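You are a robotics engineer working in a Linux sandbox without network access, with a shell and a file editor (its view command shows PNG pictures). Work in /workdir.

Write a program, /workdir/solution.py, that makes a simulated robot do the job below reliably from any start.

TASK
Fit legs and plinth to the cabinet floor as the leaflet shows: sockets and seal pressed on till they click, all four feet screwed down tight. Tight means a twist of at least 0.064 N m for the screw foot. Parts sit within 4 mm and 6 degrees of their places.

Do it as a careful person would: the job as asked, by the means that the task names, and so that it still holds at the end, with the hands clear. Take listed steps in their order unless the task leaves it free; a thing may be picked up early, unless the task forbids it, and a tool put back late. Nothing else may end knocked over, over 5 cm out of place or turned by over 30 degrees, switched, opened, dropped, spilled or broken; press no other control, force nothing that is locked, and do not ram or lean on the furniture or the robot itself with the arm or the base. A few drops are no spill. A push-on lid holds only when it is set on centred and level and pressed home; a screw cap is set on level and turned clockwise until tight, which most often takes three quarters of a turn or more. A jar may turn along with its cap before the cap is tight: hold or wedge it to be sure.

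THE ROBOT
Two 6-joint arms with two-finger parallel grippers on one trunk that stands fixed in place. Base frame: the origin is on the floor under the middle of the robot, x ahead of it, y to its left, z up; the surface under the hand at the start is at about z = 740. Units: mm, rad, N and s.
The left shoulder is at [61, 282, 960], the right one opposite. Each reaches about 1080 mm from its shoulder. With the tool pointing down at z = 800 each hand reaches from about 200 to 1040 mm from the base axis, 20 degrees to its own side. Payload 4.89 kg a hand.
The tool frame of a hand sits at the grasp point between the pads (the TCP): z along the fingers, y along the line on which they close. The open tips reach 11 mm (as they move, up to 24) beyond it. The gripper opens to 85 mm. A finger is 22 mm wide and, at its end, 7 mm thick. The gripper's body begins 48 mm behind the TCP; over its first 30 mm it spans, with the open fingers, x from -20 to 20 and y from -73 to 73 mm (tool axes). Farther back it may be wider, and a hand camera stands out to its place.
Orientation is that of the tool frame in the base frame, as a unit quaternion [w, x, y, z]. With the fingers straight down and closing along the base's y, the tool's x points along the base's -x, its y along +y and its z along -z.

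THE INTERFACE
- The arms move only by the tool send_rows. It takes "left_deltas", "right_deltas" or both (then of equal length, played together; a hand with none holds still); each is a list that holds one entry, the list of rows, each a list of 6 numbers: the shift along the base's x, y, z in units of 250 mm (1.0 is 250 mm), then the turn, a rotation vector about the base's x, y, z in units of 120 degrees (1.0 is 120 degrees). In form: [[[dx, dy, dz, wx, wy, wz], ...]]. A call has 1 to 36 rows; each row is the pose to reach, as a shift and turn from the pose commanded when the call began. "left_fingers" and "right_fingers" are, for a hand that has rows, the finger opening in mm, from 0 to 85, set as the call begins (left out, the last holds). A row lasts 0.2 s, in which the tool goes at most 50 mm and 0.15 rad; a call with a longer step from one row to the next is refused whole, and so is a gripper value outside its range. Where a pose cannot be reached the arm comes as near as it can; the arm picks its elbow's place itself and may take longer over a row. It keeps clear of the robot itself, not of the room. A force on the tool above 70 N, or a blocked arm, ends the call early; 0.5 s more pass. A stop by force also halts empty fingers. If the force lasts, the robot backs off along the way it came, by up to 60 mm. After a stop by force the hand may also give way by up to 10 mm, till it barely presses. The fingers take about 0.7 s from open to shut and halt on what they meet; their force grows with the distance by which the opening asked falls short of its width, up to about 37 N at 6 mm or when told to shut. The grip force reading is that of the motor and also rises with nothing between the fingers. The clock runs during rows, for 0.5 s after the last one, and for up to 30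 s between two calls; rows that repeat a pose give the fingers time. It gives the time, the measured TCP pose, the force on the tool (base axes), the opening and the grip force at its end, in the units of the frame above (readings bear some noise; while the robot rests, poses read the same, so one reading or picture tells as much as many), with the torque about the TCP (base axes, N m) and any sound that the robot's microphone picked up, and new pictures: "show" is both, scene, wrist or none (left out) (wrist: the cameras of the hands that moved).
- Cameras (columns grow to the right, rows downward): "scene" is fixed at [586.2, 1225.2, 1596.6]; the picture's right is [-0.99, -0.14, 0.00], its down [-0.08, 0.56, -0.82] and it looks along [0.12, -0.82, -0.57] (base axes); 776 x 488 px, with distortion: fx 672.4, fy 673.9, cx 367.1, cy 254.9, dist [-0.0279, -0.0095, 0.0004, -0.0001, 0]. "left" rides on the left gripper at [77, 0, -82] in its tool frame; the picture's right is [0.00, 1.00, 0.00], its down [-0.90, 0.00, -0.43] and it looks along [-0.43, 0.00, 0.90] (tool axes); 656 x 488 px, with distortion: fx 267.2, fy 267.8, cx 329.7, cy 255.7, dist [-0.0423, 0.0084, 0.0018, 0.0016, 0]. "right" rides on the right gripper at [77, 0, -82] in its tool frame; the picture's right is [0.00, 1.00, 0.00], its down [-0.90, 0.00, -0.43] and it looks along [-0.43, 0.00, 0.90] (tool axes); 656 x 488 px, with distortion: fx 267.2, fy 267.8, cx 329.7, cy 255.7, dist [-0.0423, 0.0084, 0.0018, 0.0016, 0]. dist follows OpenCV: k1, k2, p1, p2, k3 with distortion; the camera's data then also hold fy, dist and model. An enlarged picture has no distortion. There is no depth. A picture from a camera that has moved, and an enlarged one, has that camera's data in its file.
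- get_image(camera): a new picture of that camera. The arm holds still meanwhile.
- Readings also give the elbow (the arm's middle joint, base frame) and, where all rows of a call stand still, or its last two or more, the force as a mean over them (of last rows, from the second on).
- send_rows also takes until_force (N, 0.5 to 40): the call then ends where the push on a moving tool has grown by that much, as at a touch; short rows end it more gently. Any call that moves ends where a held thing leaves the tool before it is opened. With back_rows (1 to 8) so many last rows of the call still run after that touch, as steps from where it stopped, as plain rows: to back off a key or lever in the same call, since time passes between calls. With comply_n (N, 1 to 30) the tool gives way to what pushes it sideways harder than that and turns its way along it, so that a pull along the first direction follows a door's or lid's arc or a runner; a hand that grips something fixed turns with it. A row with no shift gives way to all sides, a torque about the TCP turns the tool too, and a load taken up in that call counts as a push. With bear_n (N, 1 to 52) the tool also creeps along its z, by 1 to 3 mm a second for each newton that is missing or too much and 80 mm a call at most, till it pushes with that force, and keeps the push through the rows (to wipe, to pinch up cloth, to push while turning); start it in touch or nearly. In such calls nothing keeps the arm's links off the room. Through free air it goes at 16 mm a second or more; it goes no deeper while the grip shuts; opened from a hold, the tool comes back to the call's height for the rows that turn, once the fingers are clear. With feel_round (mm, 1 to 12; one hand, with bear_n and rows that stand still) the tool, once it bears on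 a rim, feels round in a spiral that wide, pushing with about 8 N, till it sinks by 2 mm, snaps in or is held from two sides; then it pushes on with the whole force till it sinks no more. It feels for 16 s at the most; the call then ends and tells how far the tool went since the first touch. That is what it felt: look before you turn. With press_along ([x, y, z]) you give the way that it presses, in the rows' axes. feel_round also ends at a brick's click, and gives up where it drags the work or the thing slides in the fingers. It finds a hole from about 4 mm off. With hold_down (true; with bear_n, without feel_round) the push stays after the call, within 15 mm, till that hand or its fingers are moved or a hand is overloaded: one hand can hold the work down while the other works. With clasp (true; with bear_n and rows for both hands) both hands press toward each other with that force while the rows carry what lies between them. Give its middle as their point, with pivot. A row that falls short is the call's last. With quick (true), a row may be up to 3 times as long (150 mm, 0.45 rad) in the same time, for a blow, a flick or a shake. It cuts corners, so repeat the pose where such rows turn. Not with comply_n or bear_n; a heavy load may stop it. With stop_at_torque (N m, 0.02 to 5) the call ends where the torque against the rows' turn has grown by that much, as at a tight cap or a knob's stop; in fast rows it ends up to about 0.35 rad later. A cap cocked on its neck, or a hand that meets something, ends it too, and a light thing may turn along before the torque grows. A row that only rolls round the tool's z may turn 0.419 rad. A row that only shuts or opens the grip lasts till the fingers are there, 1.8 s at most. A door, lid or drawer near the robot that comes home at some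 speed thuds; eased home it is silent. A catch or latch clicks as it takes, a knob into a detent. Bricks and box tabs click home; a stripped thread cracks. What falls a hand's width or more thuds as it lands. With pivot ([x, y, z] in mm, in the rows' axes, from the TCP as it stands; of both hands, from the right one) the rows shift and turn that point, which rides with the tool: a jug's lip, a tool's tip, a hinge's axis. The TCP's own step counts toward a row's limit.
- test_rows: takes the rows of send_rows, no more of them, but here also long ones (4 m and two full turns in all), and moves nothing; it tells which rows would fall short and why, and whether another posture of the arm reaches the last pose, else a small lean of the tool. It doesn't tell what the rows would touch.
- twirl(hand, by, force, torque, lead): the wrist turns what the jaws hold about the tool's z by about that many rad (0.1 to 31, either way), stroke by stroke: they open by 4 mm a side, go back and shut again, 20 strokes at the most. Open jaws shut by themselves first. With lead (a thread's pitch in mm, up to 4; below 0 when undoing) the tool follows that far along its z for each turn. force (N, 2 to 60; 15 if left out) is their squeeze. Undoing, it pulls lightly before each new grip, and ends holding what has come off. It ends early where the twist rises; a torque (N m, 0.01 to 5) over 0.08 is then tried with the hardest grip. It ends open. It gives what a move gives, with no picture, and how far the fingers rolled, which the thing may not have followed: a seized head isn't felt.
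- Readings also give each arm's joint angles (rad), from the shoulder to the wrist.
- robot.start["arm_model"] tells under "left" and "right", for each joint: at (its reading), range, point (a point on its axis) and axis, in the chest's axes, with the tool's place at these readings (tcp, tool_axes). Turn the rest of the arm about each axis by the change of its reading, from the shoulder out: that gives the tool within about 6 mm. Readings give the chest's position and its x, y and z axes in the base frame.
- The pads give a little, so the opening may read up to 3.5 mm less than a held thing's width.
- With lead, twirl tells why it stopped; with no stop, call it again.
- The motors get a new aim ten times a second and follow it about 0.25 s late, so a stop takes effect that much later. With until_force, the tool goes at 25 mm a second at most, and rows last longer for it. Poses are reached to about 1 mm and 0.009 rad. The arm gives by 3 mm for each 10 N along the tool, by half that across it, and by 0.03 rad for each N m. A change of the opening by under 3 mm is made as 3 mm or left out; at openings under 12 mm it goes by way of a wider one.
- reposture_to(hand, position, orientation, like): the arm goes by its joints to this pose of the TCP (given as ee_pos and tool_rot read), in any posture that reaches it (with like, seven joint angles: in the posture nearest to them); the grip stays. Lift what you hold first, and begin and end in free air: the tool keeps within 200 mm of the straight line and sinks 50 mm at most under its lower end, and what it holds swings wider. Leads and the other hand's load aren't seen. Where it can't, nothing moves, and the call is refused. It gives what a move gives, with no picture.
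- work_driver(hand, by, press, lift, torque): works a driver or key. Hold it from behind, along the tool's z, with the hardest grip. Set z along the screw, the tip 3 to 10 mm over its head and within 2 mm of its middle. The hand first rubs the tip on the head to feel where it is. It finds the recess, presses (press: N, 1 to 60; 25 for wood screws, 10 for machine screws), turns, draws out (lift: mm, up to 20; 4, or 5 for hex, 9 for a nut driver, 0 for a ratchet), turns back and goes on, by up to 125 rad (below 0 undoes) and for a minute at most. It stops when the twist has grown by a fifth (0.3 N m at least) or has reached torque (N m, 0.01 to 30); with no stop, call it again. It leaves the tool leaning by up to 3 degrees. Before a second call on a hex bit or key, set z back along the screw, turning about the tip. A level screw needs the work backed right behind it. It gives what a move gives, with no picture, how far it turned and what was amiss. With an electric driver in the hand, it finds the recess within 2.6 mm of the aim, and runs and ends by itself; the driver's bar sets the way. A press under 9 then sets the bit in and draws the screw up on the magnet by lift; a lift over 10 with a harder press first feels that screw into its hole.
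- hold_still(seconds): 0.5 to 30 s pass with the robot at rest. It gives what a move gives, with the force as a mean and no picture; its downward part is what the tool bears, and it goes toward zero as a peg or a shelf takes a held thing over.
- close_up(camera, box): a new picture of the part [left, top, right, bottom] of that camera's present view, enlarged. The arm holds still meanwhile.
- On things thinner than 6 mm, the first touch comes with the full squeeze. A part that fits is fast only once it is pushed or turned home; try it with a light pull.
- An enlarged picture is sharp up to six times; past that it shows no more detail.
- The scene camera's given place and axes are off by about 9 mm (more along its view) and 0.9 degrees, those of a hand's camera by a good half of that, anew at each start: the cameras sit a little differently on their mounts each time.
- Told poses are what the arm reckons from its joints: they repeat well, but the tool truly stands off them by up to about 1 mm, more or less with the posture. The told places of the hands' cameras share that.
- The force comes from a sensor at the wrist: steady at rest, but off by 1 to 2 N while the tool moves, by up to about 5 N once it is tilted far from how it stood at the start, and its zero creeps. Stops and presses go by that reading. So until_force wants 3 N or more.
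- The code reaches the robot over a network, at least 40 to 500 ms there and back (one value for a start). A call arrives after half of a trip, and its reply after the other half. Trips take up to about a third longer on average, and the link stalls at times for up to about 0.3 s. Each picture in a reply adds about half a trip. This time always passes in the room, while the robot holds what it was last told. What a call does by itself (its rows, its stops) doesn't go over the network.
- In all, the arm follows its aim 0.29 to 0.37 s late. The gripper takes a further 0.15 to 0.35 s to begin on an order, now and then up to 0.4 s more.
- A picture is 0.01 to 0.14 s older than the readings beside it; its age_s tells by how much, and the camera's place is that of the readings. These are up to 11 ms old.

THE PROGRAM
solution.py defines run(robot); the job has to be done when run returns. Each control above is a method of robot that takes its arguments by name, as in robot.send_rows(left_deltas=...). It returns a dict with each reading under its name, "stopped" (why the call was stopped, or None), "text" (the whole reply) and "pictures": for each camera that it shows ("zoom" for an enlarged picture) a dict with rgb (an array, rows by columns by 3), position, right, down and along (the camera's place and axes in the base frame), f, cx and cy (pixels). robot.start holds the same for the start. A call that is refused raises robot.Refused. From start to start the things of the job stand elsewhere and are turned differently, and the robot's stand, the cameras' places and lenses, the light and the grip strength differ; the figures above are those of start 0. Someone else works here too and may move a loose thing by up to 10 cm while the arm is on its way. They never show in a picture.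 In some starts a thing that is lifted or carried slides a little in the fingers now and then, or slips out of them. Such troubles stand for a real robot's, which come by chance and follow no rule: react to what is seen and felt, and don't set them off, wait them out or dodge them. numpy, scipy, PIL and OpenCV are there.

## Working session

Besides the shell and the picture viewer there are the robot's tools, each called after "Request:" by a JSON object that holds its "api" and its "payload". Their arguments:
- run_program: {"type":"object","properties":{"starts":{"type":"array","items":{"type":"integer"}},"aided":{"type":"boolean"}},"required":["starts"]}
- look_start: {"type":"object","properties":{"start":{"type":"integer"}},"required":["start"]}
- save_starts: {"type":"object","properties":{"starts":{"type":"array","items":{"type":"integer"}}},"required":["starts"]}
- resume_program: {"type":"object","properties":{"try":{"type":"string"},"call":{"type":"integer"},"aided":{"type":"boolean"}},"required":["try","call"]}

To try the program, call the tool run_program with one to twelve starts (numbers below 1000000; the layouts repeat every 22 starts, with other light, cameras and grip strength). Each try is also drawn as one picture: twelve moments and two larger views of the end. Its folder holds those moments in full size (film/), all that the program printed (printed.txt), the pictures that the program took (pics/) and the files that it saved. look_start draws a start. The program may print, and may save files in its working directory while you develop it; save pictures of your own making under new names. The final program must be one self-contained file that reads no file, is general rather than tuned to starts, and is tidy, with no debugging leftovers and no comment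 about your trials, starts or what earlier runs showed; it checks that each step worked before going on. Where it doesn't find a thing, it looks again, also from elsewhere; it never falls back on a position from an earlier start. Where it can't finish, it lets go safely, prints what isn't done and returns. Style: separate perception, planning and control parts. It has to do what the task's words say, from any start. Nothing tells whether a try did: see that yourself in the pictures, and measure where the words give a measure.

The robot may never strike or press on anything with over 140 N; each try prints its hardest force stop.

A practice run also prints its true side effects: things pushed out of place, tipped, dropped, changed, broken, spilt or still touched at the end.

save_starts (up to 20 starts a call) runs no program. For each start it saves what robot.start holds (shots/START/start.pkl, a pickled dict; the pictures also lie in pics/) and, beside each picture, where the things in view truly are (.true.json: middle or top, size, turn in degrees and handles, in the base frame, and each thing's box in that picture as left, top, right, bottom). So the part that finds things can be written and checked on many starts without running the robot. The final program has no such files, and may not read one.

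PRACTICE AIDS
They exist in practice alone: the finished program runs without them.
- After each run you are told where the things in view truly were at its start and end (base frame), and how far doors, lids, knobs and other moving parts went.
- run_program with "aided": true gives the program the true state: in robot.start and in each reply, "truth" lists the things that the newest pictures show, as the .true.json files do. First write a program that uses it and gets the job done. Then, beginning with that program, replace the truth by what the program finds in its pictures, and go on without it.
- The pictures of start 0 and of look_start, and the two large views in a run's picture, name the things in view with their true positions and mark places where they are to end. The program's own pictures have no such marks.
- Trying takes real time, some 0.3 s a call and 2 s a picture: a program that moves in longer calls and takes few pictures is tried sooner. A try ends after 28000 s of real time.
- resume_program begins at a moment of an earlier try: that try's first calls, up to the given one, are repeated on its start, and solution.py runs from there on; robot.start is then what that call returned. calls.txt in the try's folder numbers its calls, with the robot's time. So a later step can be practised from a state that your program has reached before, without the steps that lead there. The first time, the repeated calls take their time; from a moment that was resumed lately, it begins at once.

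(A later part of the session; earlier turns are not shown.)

```bash
cd /workdir && cat src/e_job*
```

```text
# ======================================================================================
# The job
# ======================================================================================

# Views of the floor that calibrate a camera: bearing (toward the other arm), slant, distance.
CALIBRATION_VIEWS = [(-30, 25, 330), (0, 45, 400), (0, 10, 300), (50, 30, 340), (100, 30, 340)]
# Views of an arm's own side of the kit: a point in the floor's frame, then as above.
SURVEY_VIEWS = [((30, 320), 90, 35, 400), ((30, 320), 45, 35, 400), ((30, 320), 0, 40, 420),
                ((-60, 320), 0, 5, 340), ((150, 200), 0, 28, 340), ((150, 420), 0, 22, 340),
                ((30, 320), -60, 35, 400)]
# Views around the place where a thing was lost.
SEARCH_VIEWS = [(-70, 35, 360), (-25, 40, 380), (0, 8, 330), (30, 40, 380), (80, 35, 360)]
# Views in which a long part shows with both of its ends.
LONG_VIEWS = [(-65, 35, 330), (0, 15, 330), (65, 35, 330)]
# The view from straight above in which the clips' pins show between the feet and the plinth.
PIN_VIEW = (-150, 0, 230)

SNAPS = ("snap", "click")
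# By how many mm and degrees a part may be off its place, and beyond what it is shifted there.
TOLERANCE = dict.fromkeys(SEATS, (4, 6))
PLAY = {CLIP: (2.2, 3.6), BOARD: (2.2, 2.4), SEAL: (2.6, 3.6)}
FOOT_PITCH = 3.0    # mm for each turn
FOOT_TORQUE = 0.25  # N m; well over what counts as tight, as the wrist's sensor is not exact


class Surveyor:
    """Moves the cameras about, and keeps the scene true to what they show."""

    def __init__(self, robot):
        self.robot = robot
        self.arms = [Arm(robot, side) for side in ("left", "right")]
        self.scene = None
        self.doubts = []    # places near which things have got lost
        self.stale = False  # whether the whole scene is in doubt
        self.rounds = itertools.cycle((0, 17, -17))

    def other(self, arm):
        return self.arms[1 - self.arms.index(arm)]

    def nearest(self, point):
        return min(self.arms, key=lambda arm: norm(point - arm.kinematics.base))

    def obstacles(self, arm, but=None):
        return self.scene.obstacles(but) + self.other(arm).solids()

    def fly(self, arm, goal):
        """Take an empty hand to a pose, if it can be done high over all that may have moved."""
        path = arm.way_to(goal, self.obstacles(arm) + self.scene.headroom())
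        if path:
            arm.follow(path)
        else:
            arm.travel(goal, self.obstacles(arm))

    def park(self, arm):
        place = shift(420, 580 * arm.kinematics.sign, 1020) @ FINGERS_DOWN
        if norm(arm.pose[:3, 3] - place[:3, 3]) > 20:
            self.fly(arm, place)

    def take_turn(self, arm):
        self.park(self.other(arm))

    def look_at(self, arm, target, bearing, slant, distance):
        """Pictures of a point from the given side, or from as near to that as the arm gets."""
        if arm_gaps(arm.kinematics, arm.joints, self.scene.headroom()).min() < 0:
            self.park(arm)
        way = target - arm.kinematics.base
        wanted = np.array([-arm.kinematics.sign * bearing, slant, distance])
        easy = np.array([np.degrees(np.arctan2(way[1], way[0])), 55, 450])
        for share in (0, 0.15, 0.3, 0.5, 0.75):
            tool = vantage(arm.mount, target, *(wanted + share * (easy - wanted)))
            path = arm.way_to(tool, self.obstacles(arm) + self.scene.headroom(), 18)
            if path:
                arm.follow(path)
                arm.open(WIDE_OPEN)
                return [arm.look()]
        return []

    def look_round(self, arm, target, sights):
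        self.take_turn(arm)
        return [view for sight in sights for view in self.look_at(arm, target, *sight)]

    def locate_floor(self):
        """The floor's rough pose, from the first pictures or from more with the hands turned."""
        pictures = self.robot.start["pictures"]
        views = [arm.view(pictures[arm.side]) for arm in self.arms]
        for bearing in (30, 60, 0, None):
            floor = find_floor(views, 740 - BENCH_Z)
            if floor is not None:
                return floor
            for arm in self.arms if bearing is not None else ():
                aside = turn("z", -arm.kinematics.sign * bearing) @ turn("y", -15) @ FINGERS_DOWN
                arm.travel(shift(*arm.pose[:3, 3] + 20 * UP) @ aside, self.other(arm).solids())
                views.append(arm.look())
        raise Trouble("the cabinet floor is not in sight")

    def calibrate(self, arm):
        """Find how the arm's camera sits, and the floor with it; returns the pictures taken."""
        floor, views = self.scene.floor, []
        for spin_by in (0, 20, -20):
            for bearing, slant, distance in CALIBRATION_VIEWS:
                views += self.look_at(arm, floor.centre, bearing + spin_by, slant, distance)
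            result = calibrate(views, floor.pose)
            if result:
                arm.correction, floor.pose = result
                log("calibrated", arm.side, len(views), arm.correction[:3, 3].round(2), floor.pose[:3, 3].round(2))  # DEV
                for view in views:
                    view.correct(arm.correction)
                return views
        raise Trouble("the holes of the cabinet floor cannot be made out")

    def survey(self):
        """Look over the whole kit with both hands, each time from somewhat other sides."""
        views, spin_by = [], next(self.rounds)
        first = self.scene is None
        if first:
            self.scene = Scene(self.locate_floor())
        for arm in self.arms[::-1]:
            self.take_turn(arm)
            if first:
                views += self.calibrate(arm)
            for (x, y), bearing, *sight in SURVEY_VIEWS:
                target = apply(self.scene.floor.pose, np.array([[x, y * arm.kinematics.sign, 0]]))
                views += self.look_at(arm, target[0], bearing + spin_by, *sight)
        self.scene.follow_floor(views)
        self.scene.discover(views)
        self.stale = False

    def search(self, place):
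        """Look all round a place where a thing has got lost."""
        place = np.r_[place[:2], self.scene.floor.pose[2, 3]]
        self.scene.discover(self.look_round(self.nearest(place), place, SEARCH_VIEWS))

    def lose(self, thing):
        if thing in self.scene.things and not thing.fast:
            self.scene.forget(thing)
            self.doubts.append(thing.centre)

    def find_lost(self):
        """Look for what has got lost, and everywhere if the next part is still not known."""
        doubted = bool(self.doubts)
        while self.doubts:
            place = self.doubts.pop()
            if self.scene.missing() and not self.stale:
                log("  search", place.round(), [s.name for s in self.scene.missing()])  # DEV
                self.search(place)
        lacking = any(not self.scene.loose(shape) for shape, _ in self.scene.vacant()[:1])
        if self.stale or lacking or doubted and self.scene.missing():
            log("  survey", [s.name for s in self.scene.missing()])  # DEV
            self.survey()

    def watch(self, arm):
        """Make sure that the loose things in sight are still where they were."""
        gone = self.scene.gone([thing for thing in self.scene.loose() if not thing.fast],
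                               [arm.look()])
        for thing in gone:
            self.lose(thing)
        if gone:
            raise Trouble(f"a {gone[0].shape.name} has moved")

    def inspect(self, arm, thing, slack, guesses=()):
        """Measure a thing anew from close by."""
        views = [arm.zoom(thing.skin)]
        fit = self.scene.refit(thing, views, slack, guesses)
        log(f"  inspect q {fit.quality:.2f}/{fit.samples}", diff(thing.shape, thing.pose, fit.pose))  # DEV
        snap("look", views[0], thing.shape, fit.pose)  # DEV
        if fit.quality < 0.33:
            self.lose(thing)
            raise Trouble(f"the {thing.shape.name} is not where it was thought to be")
        thing.pose = fit.pose

    def examine(self, arm, thing):
        """Measure a long part from several sides, as its ends do not show from close by."""
        self.take_turn(arm)
        views = [view for sight in LONG_VIEWS for wide in self.look_at(arm, thing.centre, *sight)
                 for view in (wide, arm.zoom(thing.centre[None]))]
        fit = best_fit(thing.shape, [thing.pose], views, self.scene.obstacles(thing).grown(-1))
        log(f"  examine q {fit.quality:.2f}/{fit.samples}", diff(thing.shape, thing.pose, fit.pose))  # DEV
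        moved = max(thing.shape.differs(fit.pose, thing.pose)) > 10
        unseen = fit.quality < (0.55 if moved else 0.36)
        if unseen:
            self.lose(thing)
        thing.pose = thing.shape.twin_near(fit.pose, thing.pose)
        if unseen or moved:
            raise Trouble(f"the {thing.shape.name} does not lie as was thought")

    def gauge(self, arm):
        """Measure the front of the floor in the frame of an arm, and how the clips are turned."""
        front = apply(self.scene.floor.pose, np.array([[85, 0, 45]]))[0]
        seen = self.scene.gauge(self.look_round(arm, front, LONG_VIEWS))
        arm = self.nearest(front)
        if seen and self.look_round(arm, front, [PIN_VIEW]):
            seen = all(self.scene.gauge_clip(clip, arm.zoom(clip.skin))
                       for clip in self.scene.fitted(CLIP))
        if not seen:
            self.stale = True
            raise Trouble("the fitted parts are not where they were thought to be")

    def check_grasp(self, transfer):
        """See how a thing truly sits in the hand; returns how far it has slid in the fingers."""
        arm, thing, shape = transfer.arm, transfer.thing, transfer.thing.shape
        thing.pose = arm.pose @ inv(transfer.grasp)
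        pads = (arm.pose @ (0, 0, finger_reach(transfer.width) - 10, 1))[:3]
        drops = range(0, 40 if shape in (TUBE, BOARD) else 20, 8)
        slack = (0.6, 0.008) if shape.long else (1, 1, 1, 0.03, 0.03, 0.3 if shape.round else 0.03)

        def slide(pose):
            return norm(apply(pose @ inv(thing.pose), pads[None]) - pads)

        guesses = [shift(z=-drop) @ thing.pose for drop in drops[1:]]
        guesses += [thing.pose @ turn("z", roll) for roll in (-30, -15, 15, 30) if shape is TUBE]
        views = [arm.zoom(thing.skin)]
        fit = self.scene.refit(thing, views, slack, guesses)
        if fit.quality < 0.62 or slide(fit.pose) > 8:
            guesses = [nudge(thing.pose, np.r_[-drop * UP, swing * arm.pose[:3, 1]], pads)
                       for drop in drops for swing in np.radians(range(-28, 29, 7))]
            log(f"  first q {fit.quality:.2f}/{fit.samples}", diff(thing.shape, thing.pose, fit.pose, arm.pose))  # DEV
            fit = self.scene.refit(thing, [arm.look()], (3, 0.1), guesses + [fit.pose])
            log(f"  slid? q {fit.quality:.2f}/{fit.samples}", diff(thing.shape, thing.pose, fit.pose, arm.pose))  # DEV
            views = [arm.zoom(apply(fit.pose, shape.skin))]
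            fit = self.scene.refit(thing, views, slack, [fit.pose])
        log(f"  in hand q {fit.quality:.2f}/{fit.samples}", diff(thing.shape, thing.pose, fit.pose, arm.pose))  # DEV
        snap("hand", views[0], thing.shape, fit.pose)  # DEV
        if fit.quality < 0.33:
            return np.inf if fit.samples > 50 else 0.0
        slid = slide(fit.pose)
        thing.pose, transfer.grasp = fit.pose, inv(fit.pose) @ arm.pose
        arm.load = Load(transfer.width, shape, transfer.grasp)
        return slid

    def measure_host(self, arm, host, marks):
        """Where the marks of a host truly are, if they can be made out."""
        views = [arm.zoom(host.skin if host.shape is BOARD else marks)]
        slack = np.r_[2, 2, 0.7, np.array([0.5, 0.5, 2]) / host.shape.radius]
        fit = self.scene.refit(host, views, slack)
        log(f"  host q {fit.quality:.2f}/{fit.samples}", diff(host.shape, host.pose, fit.pose))  # DEV
        snap("host", views[0], host.shape, fit.pose)  # DEV
        if fit.quality > 0.35 and fit.samples > 10:
            return apply(fit.pose @ inv(host.pose), marks)
        if fit.quality < 0.2 and fit.samples > 15:
            self.stale = True
            raise Trouble(f"the {host.shape.name} is not where it was thought to be")
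        return None

    def locate_seat(self, transfer):
        """Carry a part near its seat, and find where it is to be let go."""
        arm, thing, end = transfer.arm, transfer.thing, transfer.end
        host, marks = self.scene.marks(thing.shape, end.seat)
        obstacles, visited = self.obstacles(arm, thing), []
        for tool in itertools.islice(plan_lookouts(arm, transfer, marks, obstacles), 40):
            fresh = all(norm(tool[:3, 3] - place) > 35 for place in visited)
            path = fresh and len(visited) < 3 and arm.way_to(tool, obstacles)
            if path:
                arm.follow(path)
                visited.append(tool[:3, 3])
                if self.check_grasp(transfer) == np.inf:
                    raise Trouble(f"the {thing.shape.name} has swung round in the fingers")
                if thing.shape is BOARD:
                    break
                moved = self.measure_host(arm, host, marks)
                if moved is not None:
                    return follow_marks(end.pose, marks, moved)
        if not visited:
            raise Trouble(f"there is no free way to the seat of the {thing.shape.name}")
        return end.pose


class Fitter(Surveyor):
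    """Fits the parts with both arms, one at a time."""

    def __init__(self, robot):
        super().__init__(robot)
        self.carried = None  # the transfer whose thing is in a hand

    def reach(self, arm, tool, opening):
        """Bring an empty hand over a pose, look that nothing has moved, and come down to it."""
        self.take_turn(arm)
        over = above(arm.kinematics, tool, Load(max(opening, arm.gap)), self.scene.headroom())
        self.fly(arm, over)
        arm.open(opening)
        self.watch(arm)
        if norm(over[:3, 3] - tool[:3, 3]) > 1:
            arm.travel(tool, self.obstacles(arm), wary=True)

    def back_out(self, arm, opening, by=APPROACH):
        arm.open(opening)
        arm.grope(arm.pose @ shift(z=-by), 8)

    def take_hold(self, transfer):
        arm, thing = transfer.arm, transfer.thing
        self.reach(arm, thing.pose @ transfer.grasp @ shift(z=-APPROACH), transfer.openings[0])
        self.inspect(arm, thing, (0.7, 0.015))
        tool = thing.pose @ transfer.grasp
        arm.move(tool @ shift(z=-APPROACH))
        arm.grope(tool, 6)
        log("  at grasp", (arm.pose[:3, 3] - tool[:3, 3]).round(1))  # DEV
        if norm(arm.pose[:3, 3] - tool[:3, 3]) > 3 or not arm.grip(transfer.width):
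            log("  gap", arm.gap)  # DEV
            self.scene.spurned.append(tool)
            self.lose(thing)
            self.back_out(arm, transfer.openings[0])
            raise Trouble(f"the hand did not get hold of the {thing.shape.name}")

    def pick(self, transfer):
        arm, thing = transfer.arm, transfer.thing
        self.take_hold(transfer)
        self.carried, transfer.grasp, thing.jammed = transfer, inv(thing.pose) @ arm.pose, False
        arm.load = Load(transfer.width, thing.shape, transfer.grasp)
        lifted = arm.grope(shift(z=transfer.lift) @ arm.pose, 14)
        log("  lifted", arm.gap, arm.force)  # DEV
        if not lifted or self.check_grasp(transfer) > 9:
            self.abandon(transfer)
            raise Trouble(f"the {thing.shape.name} did not come up with the hand")

    def let_go(self, transfer, rests=()):
        """Open the hand, draw it back and see where the thing has come to rest."""
        arm, thing = transfer.arm, transfer.thing
        thing.pose = rests[0] if rests else arm.pose @ inv(transfer.grasp)
        self.carried = None
        self.back_out(arm, transfer.openings[1])
        if not thing.fast:
            self.inspect(arm, thing, (2, 0.05), rests[1:])

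    def abandon(self, transfer):
        """Lower what may be left in a hand till it touches, let go, and have it searched for."""
        arm, thing, self.carried = transfer.arm, transfer.thing, None
        with contextlib.suppress(Trouble):
            if arm.width:
                arm.grope(shift(z=-250) @ arm.pose, 4)
        thing.pose = arm.pose @ inv(transfer.grasp)
        self.lose(thing)
        self.back_out(arm, transfer.width + 10)

    def set_down(self, transfer):
        arm, over = transfer.arm, shift(z=LIFT) @ transfer.end.pose
        arm.travel(over @ transfer.grasp, self.obstacles(arm, transfer.thing))
        self.check_grasp(transfer)
        arm.move(over @ transfer.grasp)
        if arm.grope(shift(z=6 - LIFT) @ arm.pose, 5):
            arm.grope(shift(z=-14) @ arm.pose, 3, 1.5)
        self.let_go(transfer)

    def push_in(self, transfer, goal):
        """Lower a held part to the goal, feeling for the way; tell whether it has gone in."""
        arm, thing = transfer.arm, transfer.thing
        joint, tool = JOINTS[thing.shape], goal @ transfer.grasp

        def height():
            return arm.pose[2, 3] - tool[2, 3]

        def wiggle():
            angles = np.radians(joint.wiggle) * np.sin(np.linspace(0, 4 * np.pi, 25))
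            arm.press(8, [nudge(arm.pose, np.r_[0, 0, 0, angle * UP], goal[:3, 3])
                          for angle in angles])

        def feel():
            arm.press(min(joint.push, 15), feel_round=3)

        def press():
            for force in np.linspace(16, joint.push, 5):
                if not done():
                    arm.press(force, [arm.pose] * 6)
                    log(f"    {force:.0f} N h {height():.1f}", (arm.force - zero).round(1))  # DEV

        def done():
            thing.fast = joint.snaps and arm.heard(*SNAPS)
            return thing.fast or height() < joint.home

        arm.move(shift(z=transfer.end.rise - 8) @ tool)
        zero = arm.weigh()
        arm.sounds.clear()
        arm.grope(shift(z=-2) @ tool, 4, 3.0)
        log(f"  touch h {height():.1f}", (arm.pose[:3, 3] - tool[:3, 3])[:2].round(1), (arm.force - zero).round(1))  # DEV
        for step in (press, feel, press, wiggle, press) if joint.snaps else (feel, wiggle, feel):
            if done():
                break
            step()
            log(f"  {step.__name__} h {height():.1f}", (arm.pose[:3, 3] - tool[:3, 3])[:2].round(1), (arm.force - zero).round(1))  # DEV
            arm.unload(zero)
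            log(f"  unloaded h {height():.1f}", (arm.pose[:3, 3] - tool[:3, 3])[:2].round(1), (arm.force - zero).round(1))  # DEV
        return done() or joint.snaps and height() < joint.entry - 3

    def insert(self, transfer):
        arm, thing, end = transfer.arm, transfer.thing, transfer.end
        joint = JOINTS[thing.shape]
        for _ in range(3):
            goal = self.locate_seat(transfer)
            stops = np.array([goal, shift(z=end.rise - 8) @ goal]) @ transfer.grasp
            if (arm.kinematics.solve(stops)[1].min() < -1
                    or Load(transfer.width).clearance(stops[0], self.obstacles(arm, thing)) < -2):
                raise Trouble(f"the {thing.shape.name} has slid too far in the fingers")
            arm.move(shift(z=end.rise) @ goal @ transfer.grasp)
            if self.push_in(transfer, goal):
                seat = shift(z=self.scene.seat(thing.shape, end.seat)[2, 3] - goal[2, 3]) @ goal
                rises = (0, 4, 8, 12) if joint.snaps else (0,) if thing.shape is CLIP else ()
                return self.let_go(transfer, [shift(z=rise) @ seat for rise in rises])
            arm.grope(shift(z=stops[1, 2, 3] + 8 - arm.pose[2, 3]) @ arm.pose, 12)
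        raise Trouble(f"the {thing.shape.name} does not go in")

    def come_from_above(self, thing, point, pad, opening):
        """Bring a hand close over a point of a thing; returns the arm and its pose at the point."""
        plan = plan_from_above(self.arms, apply(thing.pose, point[None])[0], pad, opening,
                               self.scene.obstacles(thing))
        if not plan:
            raise Trouble(f"no hand reaches the top of the {thing.shape.name}")
        arm, tool = plan
        log("  from above", arm.side, f"{180 - lean(tool):.0f}")  # DEV
        place = apply(thing.pose, point[None])[0]
        self.reach(arm, raised(arm.kinematics, tool, tool[2, 3] + 45), opening)
        self.inspect(arm, thing, (1.5, 0.015))
        tool = shift(*apply(thing.pose, point[None])[0] - place) @ tool
        arm.move(shift(z=20) @ tool)
        return arm, tool

    def press_home(self, thing):
        """Press a part that has not snapped in yet, with the finger tips on its top."""
        opening = 26 if thing.shape is SOCKET else 0
        top = thing.shape.skin[:, 2].max()
        for along in (0,) if thing.shape is SOCKET else (0, -100, 100, 0):
            arm, tool = self.come_from_above(
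                thing, np.array([along, 0, top]),
                lambda slant: (9 * (slant > 2), 0, finger_reach(opening)), opening)
            zero = arm.weigh()
            arm.sounds.clear()
            arm.grope(shift(z=-10) @ tool, 4, 3.0)
            log(f"  tips touch {arm.pose[2, 3] - tool[2, 3]:.1f}", (arm.force - zero).round(1))  # DEV
            arm.press(52, [arm.pose] * 16)
            log(f"  tips press {arm.pose[2, 3] - tool[2, 3]:.1f}", (arm.force - zero).round(1))  # DEV
            arm.unload(zero)
            thing.fast = arm.heard(*SNAPS)
            self.back_out(arm, opening)
            if thing.fast:
                return
            self.inspect(arm, thing, (2, 0.03))
        thing.jammed = True
        raise Trouble(f"the {thing.shape.name} does not snap in")

    def screw(self, foot, seat):
        """Turn a foot down its thread until it is tight."""
        arm, tool = self.come_from_above(foot, 29 * UP, lambda _: (0, 0, finger_reach(54) - 14), 72)
        left = self.scene.rise_over_seat(foot, seat)
        arm.grope(tool, 6)
        tight, turns = False, 0.0
        arm.sounds.clear()
        for _ in range(8):
            arm.call("twirl", hand=arm.side, by=6.3, force=25, torque=FOOT_TORQUE, lead=FOOT_PITCH)
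            rolled = abs(arm.reply.get("fingers rolled", 6.3))
            tight = "twist" in (arm.reply["stopped"] or "") and rolled < 0.5
            turns += rolled / (2 * np.pi)
            log("  twirl", f"{rolled:.2f}", (arm.pose[:3, 3] - tool[:3, 3]).round(1), arm.force, arm.reply["clock"], [k for k in arm.reply if "left" not in k and "right" not in k] if turns < 1.1 else "")  # DEV
            sunk = shift(z=-min(FOOT_PITCH * turns, left))
            arm.move(sunk @ tool)
            if tight:
                break
        foot.pose = sunk @ foot.pose
        arm.open(72)
        arm.grope(shift(z=20) @ arm.pose, 8)
        arm.move(raised(arm.kinematics, arm.pose, arm.pose[2, 3] + 25))
        self.inspect(arm, foot, (2, 0.03))
        if not tight or self.scene.rise_over_seat(foot, seat) > 3:
            raise Trouble("the screw foot does not come tight")
        foot.fast = True

    def adjust(self, transfer):
        """Shift a fitted part a little, without lifting it."""
        arm, thing = transfer.arm, transfer.thing
        move = transfer.end.pose @ inv(thing.pose)
        log(f"  adjust {thing.shape.name} {arm.side} tilt {180 - lean(transfer.grasp):.0f}", diff(thing.shape, thing.pose, transfer.end.pose))  # DEV
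        self.take_hold(transfer)
        with contextlib.suppress(Trouble):
            arm.move(move @ arm.pose)
        log("  moved", arm.force)  # DEV
        thing.pose = move @ thing.pose
        self.back_out(arm, transfer.openings[1])

    def true_up(self, arm):
        """The clips and the plinth have play; measure them, and shift what stands off its place."""
        self.gauge(arm)
        for _ in range(3):
            transfers = (plan_adjustment(self.arms, self.scene, thing)
                         for thing in self.scene.astray(PLAY))
            transfer = next(filter(None, transfers), None)
            if not transfer:
                break
            self.adjust(transfer)
            self.gauge(arm)

    def prepare(self, transfer):
        """A long part would hide its seat and its own ends; both are measured beforehand."""
        shape, end = transfer.thing.shape, transfer.end
        if end.seat is not None:
            on_seat = inv(self.scene.seat(shape, end.seat)) @ end.pose
            self.true_up(transfer.arm)
            end.pose = self.scene.seat(shape, end.seat) @ on_seat
        self.examine(transfer.arm, transfer.thing)

    def on_seat(self, shape, seat):
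        """The loose part that sits on a seat, if there is one; it may not be fast yet."""
        joint = JOINTS[shape]
        most = joint.entry + 3 if joint.snaps else 14 if shape is FOOT else 5
        return next((thing for thing in self.scene.loose(shape) if thing.fast
                     or not thing.jammed and self.scene.rise_over_seat(thing, seat) < most), None)

    def advance(self, shape, seat):
        """Take the next step toward filling a seat."""
        if not self.scene.loose(shape):
            raise Trouble(f"no {shape.name} is to be found")
        thing = self.on_seat(shape, seat)
        if thing:
            if shape is FOOT:
                self.screw(thing, seat)
            elif JOINTS[shape].snaps and not thing.fast:
                self.press_home(thing)
            log("  off seat", diff(shape, self.scene.seat(shape, seat), thing.pose))  # DEV
            thing.pose, thing.seat = self.scene.seat(shape, seat), seat
            return
        transfer = plan_transfer(self.arms, self.scene, shape, seat)
        if not transfer:
            for thing in self.scene.loose(shape):
                self.lose(thing)
            raise Trouble(f"no way is found to bring a {shape.name} to its place")
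        log(f"{shape.name} {seat} [{CLOCK[0]:.0f} s]: {transfer.arm.side} from", transfer.thing.centre.round(), f"tilt {180 - lean(transfer.grasp):.0f} cost {transfer.cost:.1f}", "rest" if transfer.end.seat is None else "")  # DEV
        if transfer.thing.shape.long:
            self.prepare(transfer)
        self.pick(transfer)
        if transfer.end.seat is None:
            self.set_down(transfer)
        else:
            self.insert(transfer)

    def empty_hands(self):
        """After a mishap: set down what is still held, or note where it has slipped out."""
        transfer = self.carried
        for attempt in range(3):
            if not self.carried or not transfer.arm.width:
                break
            arm = transfer.arm
            with contextlib.suppress(Trouble):
                arm.grope(raised(arm.kinematics, arm.pose, arm.pose[2, 3] + 30), 10)
                self.check_grasp(transfer)
                obstacles = self.obstacles(arm, transfer.thing)
                rests = (rest for rest in plan_rests(self.scene, transfer)[attempt:]
                         if arm.way_to(shift(z=LIFT) @ rest.tools[0], obstacles))
                for rest in itertools.islice(rests, 1):
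                    transfer.end, transfer.openings = rest, (None, rest.crowding(0)[1])
                    self.set_down(transfer)
        if self.carried:
            self.abandon(transfer)

    def work(self):
        """Fill the seats in their order, and put up with a number of mishaps at each."""
        self.survey()
        self.stale = bool(self.scene.missing())
        steps = collections.Counter()
        while steps[len(self.scene.vacant())] < 16:
            try:
                self.find_lost()
                if not self.scene.vacant():
                    return self.true_up(self.nearest(self.scene.floor.centre))
                self.advance(*self.scene.vacant()[0])
            except Trouble as trouble:
                print(f"Mishap: {trouble}.")
                log("TROUBLE", trouble, CLOCK[0])  # DEV
                steps[len(self.scene.vacant())] += 1
                self.empty_hands()
            steps[len(self.scene.vacant())] += 1
        raise Trouble("the same step has failed again and again")

    def withdraw(self):
        for arm in self.arms if self.scene else ():
            try:
                self.park(arm)
            except Trouble as trouble:
                print("While withdrawing:", trouble)


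def shortcomings(scene):
    if not scene:
        return ["no part is fitted"]
    return ([f"{shape.name} {seat + 1} is not fitted" for shape, seat in scene.vacant()]
            + [f"{thing.shape.name} {thing.seat + 1} is off its place"
               for thing in scene.astray(TOLERANCE)])


def run(robot):
    fitter = Fitter(robot)
    try:
        fitter.work()
    except Trouble as trouble:
        print(f"Stopped: {trouble}.")
    fitter.withdraw()
    left = shortcomings(fitter.scene)
    print(f"Not done: {', '.join(left)}." if left else "All parts are fitted.")
```

```bash
cd /workdir && cat src/c_planning.py
```

```text
# ======================================================================================
# Planning
# ======================================================================================

class Load:
    """What moves with a hand: the hand itself and maybe a thing that it holds."""

    def __init__(self, gap, shape=None, grasp=None):
        self.points = hand_skin(round(gap))
        if shape:
            self.points = np.r_[self.points, apply(inv(grasp), shape.skin)]
        self.middle = (self.points.min(0) + self.points.max(0)) / 2
        self.radius = norm(self.points - self.middle, axis=1).max()

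    def gaps(self, pose, obstacles):
        """How far it stays from each obstacle; from those far off, at least that far."""
        gaps = obstacles.distances(apply(pose, self.middle[None]))[:, 0] - self.radius
        near = gaps < 25
        gaps[near] = obstacles.only(near).distances(apply(pose, self.points)).min(1)
        return gaps

    def clearance(self, pose, obstacles):
        return self.gaps(pose, obstacles).min()


def arm_gaps(kinematics, joints, obstacles):
    centres, radii = kinematics.balls(joints)
    return (obstacles.distances(centres) - radii).min(1)


def vantage(mount, target, bearing, slant, distance):
    """The tool pose from which its camera sees a target above the fingers.

    The camera looks toward the bearing, slanted from straight down by that many degrees.
    """
    tool = turn("z", bearing) @ turn("y", 17 - slant) @ FINGERS_DOWN
    sight = (turn("z", bearing) @ turn("y", -slant))[:3, :3] @ -UP
    tool[:3, 3] = target - distance * sight - tool[:3, :3] @ mount[:3, 3]
    return tool


def joint_line(kinematics, a, b):
    """Joint angles along a straight move of the joints, a quarter of a fast row apart."""
    shares = np.linspace(0, 1, 13)
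    poses = [kinematics.chain(a + share * (b - a))[0] for share in shares]
    steps = [max(norm(q[:3, 3] - p[:3, 3]) / 10.5, norm(turn_between(p, q)) / 0.034, 1e-6)
             for p, q in zip(poses, poses[1:])]
    done = np.r_[0, np.cumsum(steps)]
    return a + np.outer(np.interp(spaced(0, done[-1], 1), done, shares), b - a)


def raised(kinematics, pose, height):
    """The pose lifted to a height, and drawn in as far as the arm's reach needs."""
    inward = (kinematics.base - pose[:3, 3]) * (1, 1, 0)
    for back in range(0, 200, 10):
        lifted = shift(*(back * inward / norm(inward) + (height - pose[2, 3]) * UP)) @ pose
        if kinematics.solve(lifted)[1] > 2:
            return lifted
    return pose


def plan_path(kinematics, start, goal, load, obstacles, berth=0.5):
    """Tool poses, one to a row, from the present joint angles to a goal, each with its clearance.

    The path is as low as the obstacles allow, and its rows are shorter where it is tight. It
    dwells at its corners, as the arm lags behind and would cut them.
    """
    def gaps(joints):
        pose = kinematics.chain(joints)[0]
        return pose, np.minimum(load.gaps(pose, obstacles),
                                arm_gaps(kinematics, joints, obstacles) + 10)

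    end, room = kinematics.solve(goal)
    if room < 0 or gaps(end)[1].min() < berth:
        return None
    ends = gaps(start), gaps(end)

    def leg(a, b, margin):
        steps, rows, i = joint_line(kinematics, a, b), [], 0
        while True:
            pose, free = gaps(steps[i])
            needs = [gap - 2 + margin / 100 * norm(pose[:3, 3] - at[:3, 3]) for at, gap in ends]
            if (free < np.minimum(margin, np.minimum(*needs))).any():
                return None
            rows.append((pose, free.min()))
            if i == len(steps) - 1:
                return rows + rows[-1:] * (len(steps) > 2)
            i = min(i + int(np.clip(free.min() / 5, 1, 4)), len(steps) - 1)

    first = ends[0][0]
    top = max(first[2, 3], goal[2, 3])
    routes = [(-1, [])] + [(rise, [raised(kinematics, pose, top + rise) for pose in (first, goal)])
                           for rise in (0, 30, 60, 100, 150, 210, 280)]
    hub = shift(*kinematics.base + (500, 0, 200)) @ FINGERS_DOWN
    routes += [(rise + 500, [vias[0], hub, vias[1]]) for rise, vias in routes[4:7]]
    offers = itertools.product(((26, 0), (16, 45), (8, 125), (2, 330)), routes)
    for (margin, _), (_, vias) in sorted(offers, key=lambda offer: offer[0][1] + offer[1][0]):
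        corners = [start, *(kinematics.solve(via)[0] for via in vias), end]
        legs = list(itertools.takewhile(
            bool, (leg(a, b, margin) for a, b in zip(corners, corners[1:]))))
        if len(legs) == len(corners) - 1:
            return sum(legs, [])[1:-1] + [(goal, ends[1][1].min())]
    return None


def above(kinematics, tool, load, room):
    """A pose over the given one in which a load is clear of the room's top."""
    height = apply(room.frames[0], room.halves * UP)[0, 2] + 18
    rise = max(height - apply(tool, load.points)[:, 2].min(), 0)
    return raised(kinematics, tool, tool[2, 3] + rise)


APPROACH = 55.0  # how far a hand comes in along its fingers, and goes away
LIFT = 45.0      # how far a thing is lifted straight up
REGRASP = 5.0    # the cost of setting a thing down and taking it anew

# Where the fingers may pinch: a frame, the directions about its z in which they may close, the
# width there, how far the tips may go beyond its origin (best first), and a cost. The costly
# sites serve to right a part that has fallen over.
ALL_ROUND, ALONG_X, ALONG_Y = range(0, 360, 15), (90, 270), (0, 180)
GRIP_SITES = {
    SOCKET: [(shift(z=18), ALL_ROUND, 44, (11, 6), 0), (shift(z=22), ALL_ROUND, 44, (6,), 0.5),
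             (shift(z=2.5), ALONG_Y, 50, (12, 6), 2), (shift(z=2.5), ALONG_X, 66, (12, 6), 2)],
    TUBE: [(shift(z=64), ALL_ROUND, 32, (18, 12, 7), 0), (shift(z=84), ALL_ROUND, 32, (12,), 1.5),
           (shift(z=36), ALL_ROUND, 32, (10,), 1.5), (shift(z=25), ALL_ROUND, 32, (7,), 3.5),
           (shift(z=7), ALONG_X + ALONG_Y, 22, (7,), 3.5)],
    CLIP: [(shift(z=7), ALL_ROUND, 42, (5.3, 2.4), 0), (shift(37, 0, 4), ALONG_Y, 13, (6, 2.4), 9)],
    FOOT: [(shift(z=29), ALL_ROUND, 54, (14, 7), 0), (shift(z=12), ALL_ROUND, 40, (9,), 1),
           (shift(z=8), ALL_ROUND, 40, (7,), 4)],
    BOARD: [(shift(x, 0, 95), ALONG_Y, 16, (18,), (x / 30) ** 2) for x in range(-80, 81, 20)]
    + [(shift(x, 26, 42.5), ALONG_X, 27, (10, 7), 25) for x in (-100, 100)],
    SEAL: [(shift(x, 0, 7), ALONG_Y, 23, (9, 5.3, 2.4), (x / 50) ** 2)
           for x in range(-140, 141, 20)]
    + [(shift(x, y, 7) @ turn("x", 90), ALONG_Y, 14, (6,), 15)
       for x in (-60, 0, 60) for y in (-7, 7)],
}
TILTS = [0, 180] + [side * tilt for side in (-1, 1)
                    for tilt in (*range(10, 61, 10), *range(75, 180, 15))]


@dataclass
class Grasps:
    """The ways to hold a shape: tool poses in its frame, the widths gripped and their costs."""
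    poses: np.ndarray
    widths: np.ndarray
    costs: np.ndarray


@functools.lru_cache(maxsize=None)
def grasps_of(shape):
    found = []
    for site, directions, width, depths, cost in GRIP_SITES[shape]:
        hand, skin = hand_solids(width + 3), np.r_[hand_skin(width + 3), hand_skin(width + 18)]
        for tilt, (rank, depth) in itertools.product(TILTS, enumerate(depths)):
            # A shallow grip of a slanted hand takes the thing near the pads' leading corners.
            aside = 6 * np.sign(round(np.sin(np.radians(2 * tilt)), 2)) * (depth < 6.5)
            slanted = (turn("y", tilt) @ FINGERS_DOWN
                       @ shift(aside, 0, depth - finger_reach(width)))
            for direction in directions:
                pose = site @ turn("z", direction) @ slanted
                if (shape.solids.distance(apply(pose, skin)).min() > 1
                        and hand.distance(apply(inv(pose), shape.skin)).min() > 1):
                    blinding = ramp(shape.solids.distance(apply(pose, LENS[None]))[0], 42, 18)
                    found.append((pose, width, cost + 0.5 * rank + 6 * blinding))
    return Grasps(*map(np.array, zip(*found)))


class Station:
    """A pose of a thing, with what it costs each arm to hold it there by each of its grasps."""

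    def __init__(self, arms, shape, pose, obstacles, rise=LIFT, extra=0.0, seat=None, grasps=None):
        self.arms, self.pose, self.rise, self.seat = arms, pose, rise, seat
        self.obstacles, self.near = obstacles, obstacles.near(shape.centre(pose), 330)
        self.grasps = grasps or grasps_of(shape)
        self.tools = pose @ self.grasps.poses
        self.costs = np.full((len(arms), len(self.tools)), np.inf)
        down = self.tools[:, 2, 2] < 0.1
        tools = self.tools[down]
        stops = np.array([tools, shift(z=rise) @ tools, tools @ shift(z=-APPROACH)])
        for costs, arm in zip(self.costs, arms):
            joints, room = arm.kinematics.solve(stops)
            costs[down] = (np.where(room.min(0) > 1, 2 * ramp(room.min(0), 16, 1), np.inf)
                           + ((180 - lean(tools)) / 60) ** 2 + (joints[0, :, 5] / 3) ** 2)
        self.costs += extra
        self.crowding = functools.lru_cache(maxsize=None)(self.crowding)

    def crowding(self, grasp):
        """What it costs that the hand comes near other things, and how wide it may open."""
        tool, width = self.tools[grasp], self.grasps.widths[grasp]

        def gaps(poses, opening):
            least = np.full(len(self.near.halves), np.inf)
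            for pose in poses:
                if least.min() > 1:
                    points = apply(pose, hand_skin(opening))
                    least = np.minimum(least, self.near.distances(points).min(1))
            return least

        shares = np.array([0, 0.3, 0.65, 1])
        shut = gaps((shift(z=rise) @ tool for rise in self.rise * shares), width)
        for opening, cost in ((width + 18, 0), (width + 8, 2)) if shut.min() > 1 else ():
            wide = gaps((tool @ shift(z=-back) for back in APPROACH * shares), opening)
            if wide.min() > 1:
                return cost + ramp(np.minimum(shut, wide), 7, 1).sum(), opening
        self.costs[:, grasp] = np.inf
        return np.inf, None

    def surcharge(self, number, grasp):
        """The costs of an arm's grasp that take long to work out."""
        cost, _ = self.crowding(grasp)
        if cost < np.inf:
            kinematics = self.arms[number].kinematics
            joints, _ = kinematics.solve(self.tools[grasp])
            if arm_gaps(kinematics, joints, self.obstacles).min() < 4:
                cost = self.costs[number, grasp] = np.inf
        return cost


@dataclass
class Transfer:
    """One arm takes a thing by one grasp and brings it to a station."""
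    thing: Thing
    arm: object
    grasp: np.ndarray
    width: float
    openings: tuple  # of the fingers, before they take the thing and as they let it go
    lift: float
    end: Station
    cost: float


def transfer_bounds(start, ends):
    return np.array([end.costs for end in ends]) + start.costs + start.grasps.costs


def best_transfer(thing, start, ends, limit=np.inf):
    """The cheapest transfer from a station to any of the others, if one is under the limit."""
    bounds, best, patience = transfer_bounds(start, ends), None, 80
    for index in np.argsort(bounds, axis=None):
        which, number, grasp = np.unravel_index(index, bounds.shape)
        cost, patience = bounds[which, number, grasp], patience - (best is not None)
        if cost >= limit or not patience:
            break
        cost += start.surcharge(number, grasp)
        if cost < limit:
            cost += ends[which].surcharge(number, grasp)
        if cost < limit:
            limit = cost
            best = Transfer(thing, start.arms[number], start.grasps.poses[grasp],
                            start.grasps.widths[grasp],
                            (start.crowding(grasp)[1], ends[which].crowding(grasp)[1]),
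                            start.rise, ends[which], cost)
    return best


def start_station(arms, scene, thing):
    """The station where a thing lies; it is lifted until it is free of what it sits in or on."""
    obstacles = scene.obstacles(thing)
    free = (rise for rise in (LIFT, 70, 95)
            if obstacles.distance(thing.skin + (rise - 10) * UP).min() > -2)
    tools = thing.pose @ grasps_of(thing.shape).poses
    extra = sum(8 * ramp(norm(tools[:, :3, 3] - tool[:3, 3], axis=1), 40, 15)
                * ramp(np.abs(tools[:, :3, 1] @ tool[:3, 1]), 0.6, 0.9) for tool in scene.spurned)
    return Station(arms, thing.shape, thing.pose, obstacles, next(free, LIFT), extra)


def seat_stations(arms, scene, shape, seat, obstacles):
    """The stations at which a part may be let go on a seat."""
    joint, grasps = JOINTS[shape], grasps_of(shape)
    extra = ((180 - lean(grasps.poses)) / joint.slant) ** 2
    if shape is SEAL:
        extra += (grasps.poses[:, 0, 3] / 38) ** 2
    if shape is TUBE:
        eye = (grasps.poses @ arms[0].mount)[:, :3, 3]
        extra += 8 * ramp(np.hypot(eye[:, 0], eye[:, 1]) / np.abs(eye[:, 2] - 24), 0.55, 0.3)
    return [Station(arms, shape, scene.seat(shape, seat) @ twin @ release, obstacles,
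                    joint.entry - release[2, 3] + 15, extra + cost, seat)
            for twin in shape.twins() for release, cost in joint.releases]


def resting_turns(thing):
    """The ways in which a thing can be set down, each with the height from which it settles.

    One that has fallen over may also be laid on its side, or be let go leaning toward upright.
    """
    if lean(thing.pose) < 45:
        return [(np.eye(4), 0)]
    up = thing.pose[2, :3]
    rolls = [turn("z", roll - np.degrees(np.arctan2(up[1], up[0]))) for roll in range(0, 360, 90)]
    others = {
        SOCKET: [(turn("x", 97 * way), 0) for way in (-1, 1)]
        + [(turn("y", 45 * way), 10) for way in (-1, 1)],
        TUBE: [(turn("y", -90) @ roll, 0) for roll in rolls],
        CLIP: [(turn(axis, angle * way), 10)
               for axis, angle in (("x", 55), ("y", 50), ("y", 66)) for way in (-1, 1)],
        FOOT: [(turn("y", -74) @ roll, 0) for roll in rolls],
        SEAL: [(turn("x", 40 * way), 10) for way in (-1, 1)]}
    return [(np.eye(4), 0)] + others.get(thing.shape, [])


def resting_places(scene, thing, on_floor=True):
    """Poses, with their costs, in which a thing is set down: left, right and on the floor."""
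    shape, obstacles = thing.shape, scene.obstacles(thing)
    spots = grid(np.arange(-90, 121, 10.0), np.arange(-540, 541, 10.0), [0.0])
    side = np.abs(spots[:, 1])
    spots[:, 2] = np.select([side < 150, side < 445], [0, TRAY_Z], BENCH_Z)
    spots = spots[(np.abs(side - 150) > 50) & (np.abs(side - 445) > 50)]
    places = apply(scene.floor.pose, spots)
    merit = (sum(obstacles.distance(places + UP * height) for height in (40, 80, 120))
             - 0.05 * np.abs(spots[:, 0] + 50) - 0.02 * np.abs(spots[:, 1]))
    corners = np.concatenate(list(shape.solids.corners()))
    for zone in [spots[:, 1] > 150, spots[:, 1] < -150] + [spots[:, 2] == 0] * on_floor:
        place = places[zone][merit[zone].argmax()]
        near = obstacles.near(place, shape.radius + 40)
        for (rest, height), yaw in itertools.product(resting_turns(thing), range(0, 360, 30)):
            pose = turn("z", heading(scene.floor.pose) + yaw) @ rest @ shift(*-shape.middle)
            pose = shift(*place - UP * apply(pose, corners)[:, 2].min()) @ pose
            skin = apply(pose, shape.skin)
            under = skin * (1, 1, 0) + UP * (place[2] - 1)
            if near.distance(skin + 10 * UP).min() > 9 and np.mean(near.distance(under) < 0) > 0.85:
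                yield shift(z=height) @ pose, 2 * height


def bridging_places(scene, thing):
    """Poses, with their costs, in which a fallen seal lies across the rear feet.

    A finger fits under it there, so it can be righted by a quarter turn at a time.
    """
    if thing.shape is SEAL and lean(thing.pose) > 45 and len(scene.fitted(FOOT)) == len(LEGS):
        top = blend(scene.seat(FOOT, 2), scene.seat(FOOT, 3), 0.5) @ shift(z=FOOT.skin[:, 2].max())
        for yaw, roll in itertools.product((90, -90), (0, 90, -90)):
            pose = turn("z", yaw) @ turn("x", roll) @ shift(*-SEAL.middle)
            yield top @ shift(z=-apply(pose, SEAL.skin)[:, 2].min()) @ pose, 0


def rest_stations(arms, scene, thing, on_floor=True, grasps=None):
    obstacles = scene.obstacles(thing)
    places = [*resting_places(scene, thing, on_floor), *bridging_places(scene, thing)]
    return [Station(arms, thing.shape, pose, obstacles, extra=cost, grasps=grasps)
            for pose, cost in places]


def in_the_way(scene, shape, seat):
    """The loose things that lie on a seat or close beside it."""
    part = shape.solids.moved(scene.seat(shape, seat))
    return [thing for thing in scene.loose()
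            if part.distance(thing.skin).min() < 20 and thing.centre[2] > scene.floor.pose[2, 3]]


def plan_clearing(arms, scene, thing):
    """A transfer that takes a thing out of the way."""
    rests = rest_stations(arms, scene, thing, on_floor=False)
    return rests and best_transfer(thing, start_station(arms, scene, thing), rests)


def plan_adjustment(arms, scene, thing):
    """A transfer that shifts a fitted part to its place, or most of the way, without lifting it."""
    start, *ends = (Station(arms, thing.shape, blend(thing.pose, scene.place(thing), share),
                            scene.obstacles(thing), 0, 20 * (1 - share))
                    for share in (0, 1, 0.8, 0.6))
    return best_transfer(thing, start, ends)


def plan_rests(scene, transfer):
    """Stations at which a hand can set down what it holds, best first."""
    held = Grasps(transfer.grasp[None], np.array([transfer.width]), np.zeros(1))
    rests = rest_stations([transfer.arm], scene, transfer.thing, grasps=held)
    offers = [(rest.costs[0, 0] + rest.surcharge(0, 0), rest) for rest in rests
              if rest.costs[0, 0] < np.inf]
    return [rest for cost, rest in sorted(offers, key=lambda offer: offer[0]) if cost < np.inf]


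def plan_transfer(arms, scene, shape, seat):
    """The next transfer toward a seat, for whichever loose part gets there most easily.

    It ends on the seat, or at a resting place from where a better grasp can be had.
    """
    blocking = in_the_way(scene, shape, seat)
    for thing in blocking:
        if thing.shape is not shape or len(blocking) > 1:
            return plan_clearing(arms, scene, thing)
    things = blocking or scene.loose(shape)
    ends = seat_stations(arms, scene, shape, seat, scene.obstacles(*blocking))
    starts = [start_station(arms, scene, thing) for thing in things]
    best, limit = None, np.inf
    for thing, start in zip(things, starts):
        best = best_transfer(thing, start, ends, limit) or best
        limit = best.cost if best else limit
    for thing, start in zip(things, starts):
        if limit < REGRASP + 5:
            break
        rests = rest_stations(arms, scene, thing)
        detours = [30 + lean(rest.pose) / 5 if lean(rest.pose) < lean(thing.pose) - 30 else np.inf
                   for rest in rests]
        bounds = [transfer_bounds(start, [rest]).min() + REGRASP
                  + min(transfer_bounds(rest, ends).min(), detour)
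                  for rest, detour in zip(rests, detours)]
        for k in np.argsort(bounds)[:40 if best else None]:
            first = bounds[k] < limit and best_transfer(thing, start, [rests[k]], limit - REGRASP)
            if first:
                second = best_transfer(thing, rests[k], ends, limit - REGRASP - first.cost)
                first.cost += REGRASP + (second.cost if second else detours[k])
                if first.cost < limit:
                    best, limit = first, first.cost
    return best


def plan_lookouts(arm, transfer, marks, obstacles):
    """Poses near the seat from which the camera sees the marks past what is held, best first."""
    shape, end = transfer.thing.shape, transfer.end
    hover = shift(z=end.rise) @ end.pose @ transfer.grasp
    hiders = (finger_solids(transfer.width + 4) + PALM
              + shape.solids.grown(3).moved(inv(transfer.grasp)))
    fixed = obstacles.near(marks.mean(0), 250).grown(-1.5)
    offers = []
    for offset in grid(np.arange(-80, 81, 20), np.arange(-80, 81, 20), (0, 20, 45)):
        tool = shift(*offset) @ hover
        if arm.kinematics.solve(tool)[1] > 2:
            view = arm.sight(tool)
            seen = (view.frames(*view.project(marks), 20)
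                    & ~(hiders.moved(tool) + fixed).hide(marks, view.eye))
            offers.append((seen.mean() - norm(offset) / 400, tool))
    least = min(arm.load.clearance(hover, obstacles) - 1, 9)
    for _, tool in sorted(offers, key=lambda offer: -offer[0]):
        down = (arm.load.clearance(shift(z=rise) @ tool, obstacles) for rise in range(20, 81, 12))
        over = (arm.load.clearance(blend(tool, hover, k / 4), obstacles) for k in range(4))
        if all(gap > 11 for gap in down) and all(gap > least for gap in over):
            yield tool


def plan_from_above(arms, point, pad, opening, obstacles):
    """The arm and the most upright tool pose that bring a point of the tool onto a given point.

    pad(slant) is that point in the tool's frame.
    """
    for slant in (*range(12), *range(15, 46, 5)):
        offers = []
        for arm in arms:
            way = point - arm.kinematics.base
            tool = (shift(*point) @ spin([0, 0, np.arctan2(way[1], way[0])]) @ turn("y", -slant)
                    @ FINGERS_DOWN @ shift(*-np.array(pad(slant))))
            room = arm.kinematics.solve(np.array([tool, shift(z=20) @ tool]))[1].min()
            if room > 1.5 and Load(opening).clearance(tool, obstacles) > 1:
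                offers.append((room, arm, tool))
        if offers:
            return max(offers, key=lambda offer: offer[0])[1:]
    return None


def follow_marks(pose, marks, moved):
    """The pose shifted and turned on the level, as the marks have moved."""
    a, b = marks - marks.mean(0), moved - moved.mean(0)
    yaw = np.arctan2(np.cross(a, b)[:, 2].sum(), (a * b)[:, :2].sum())
    return nudge(pose, np.r_[(moved - marks).mean(0)[:2], 0, 0, 0, yaw], marks.mean(0))
```

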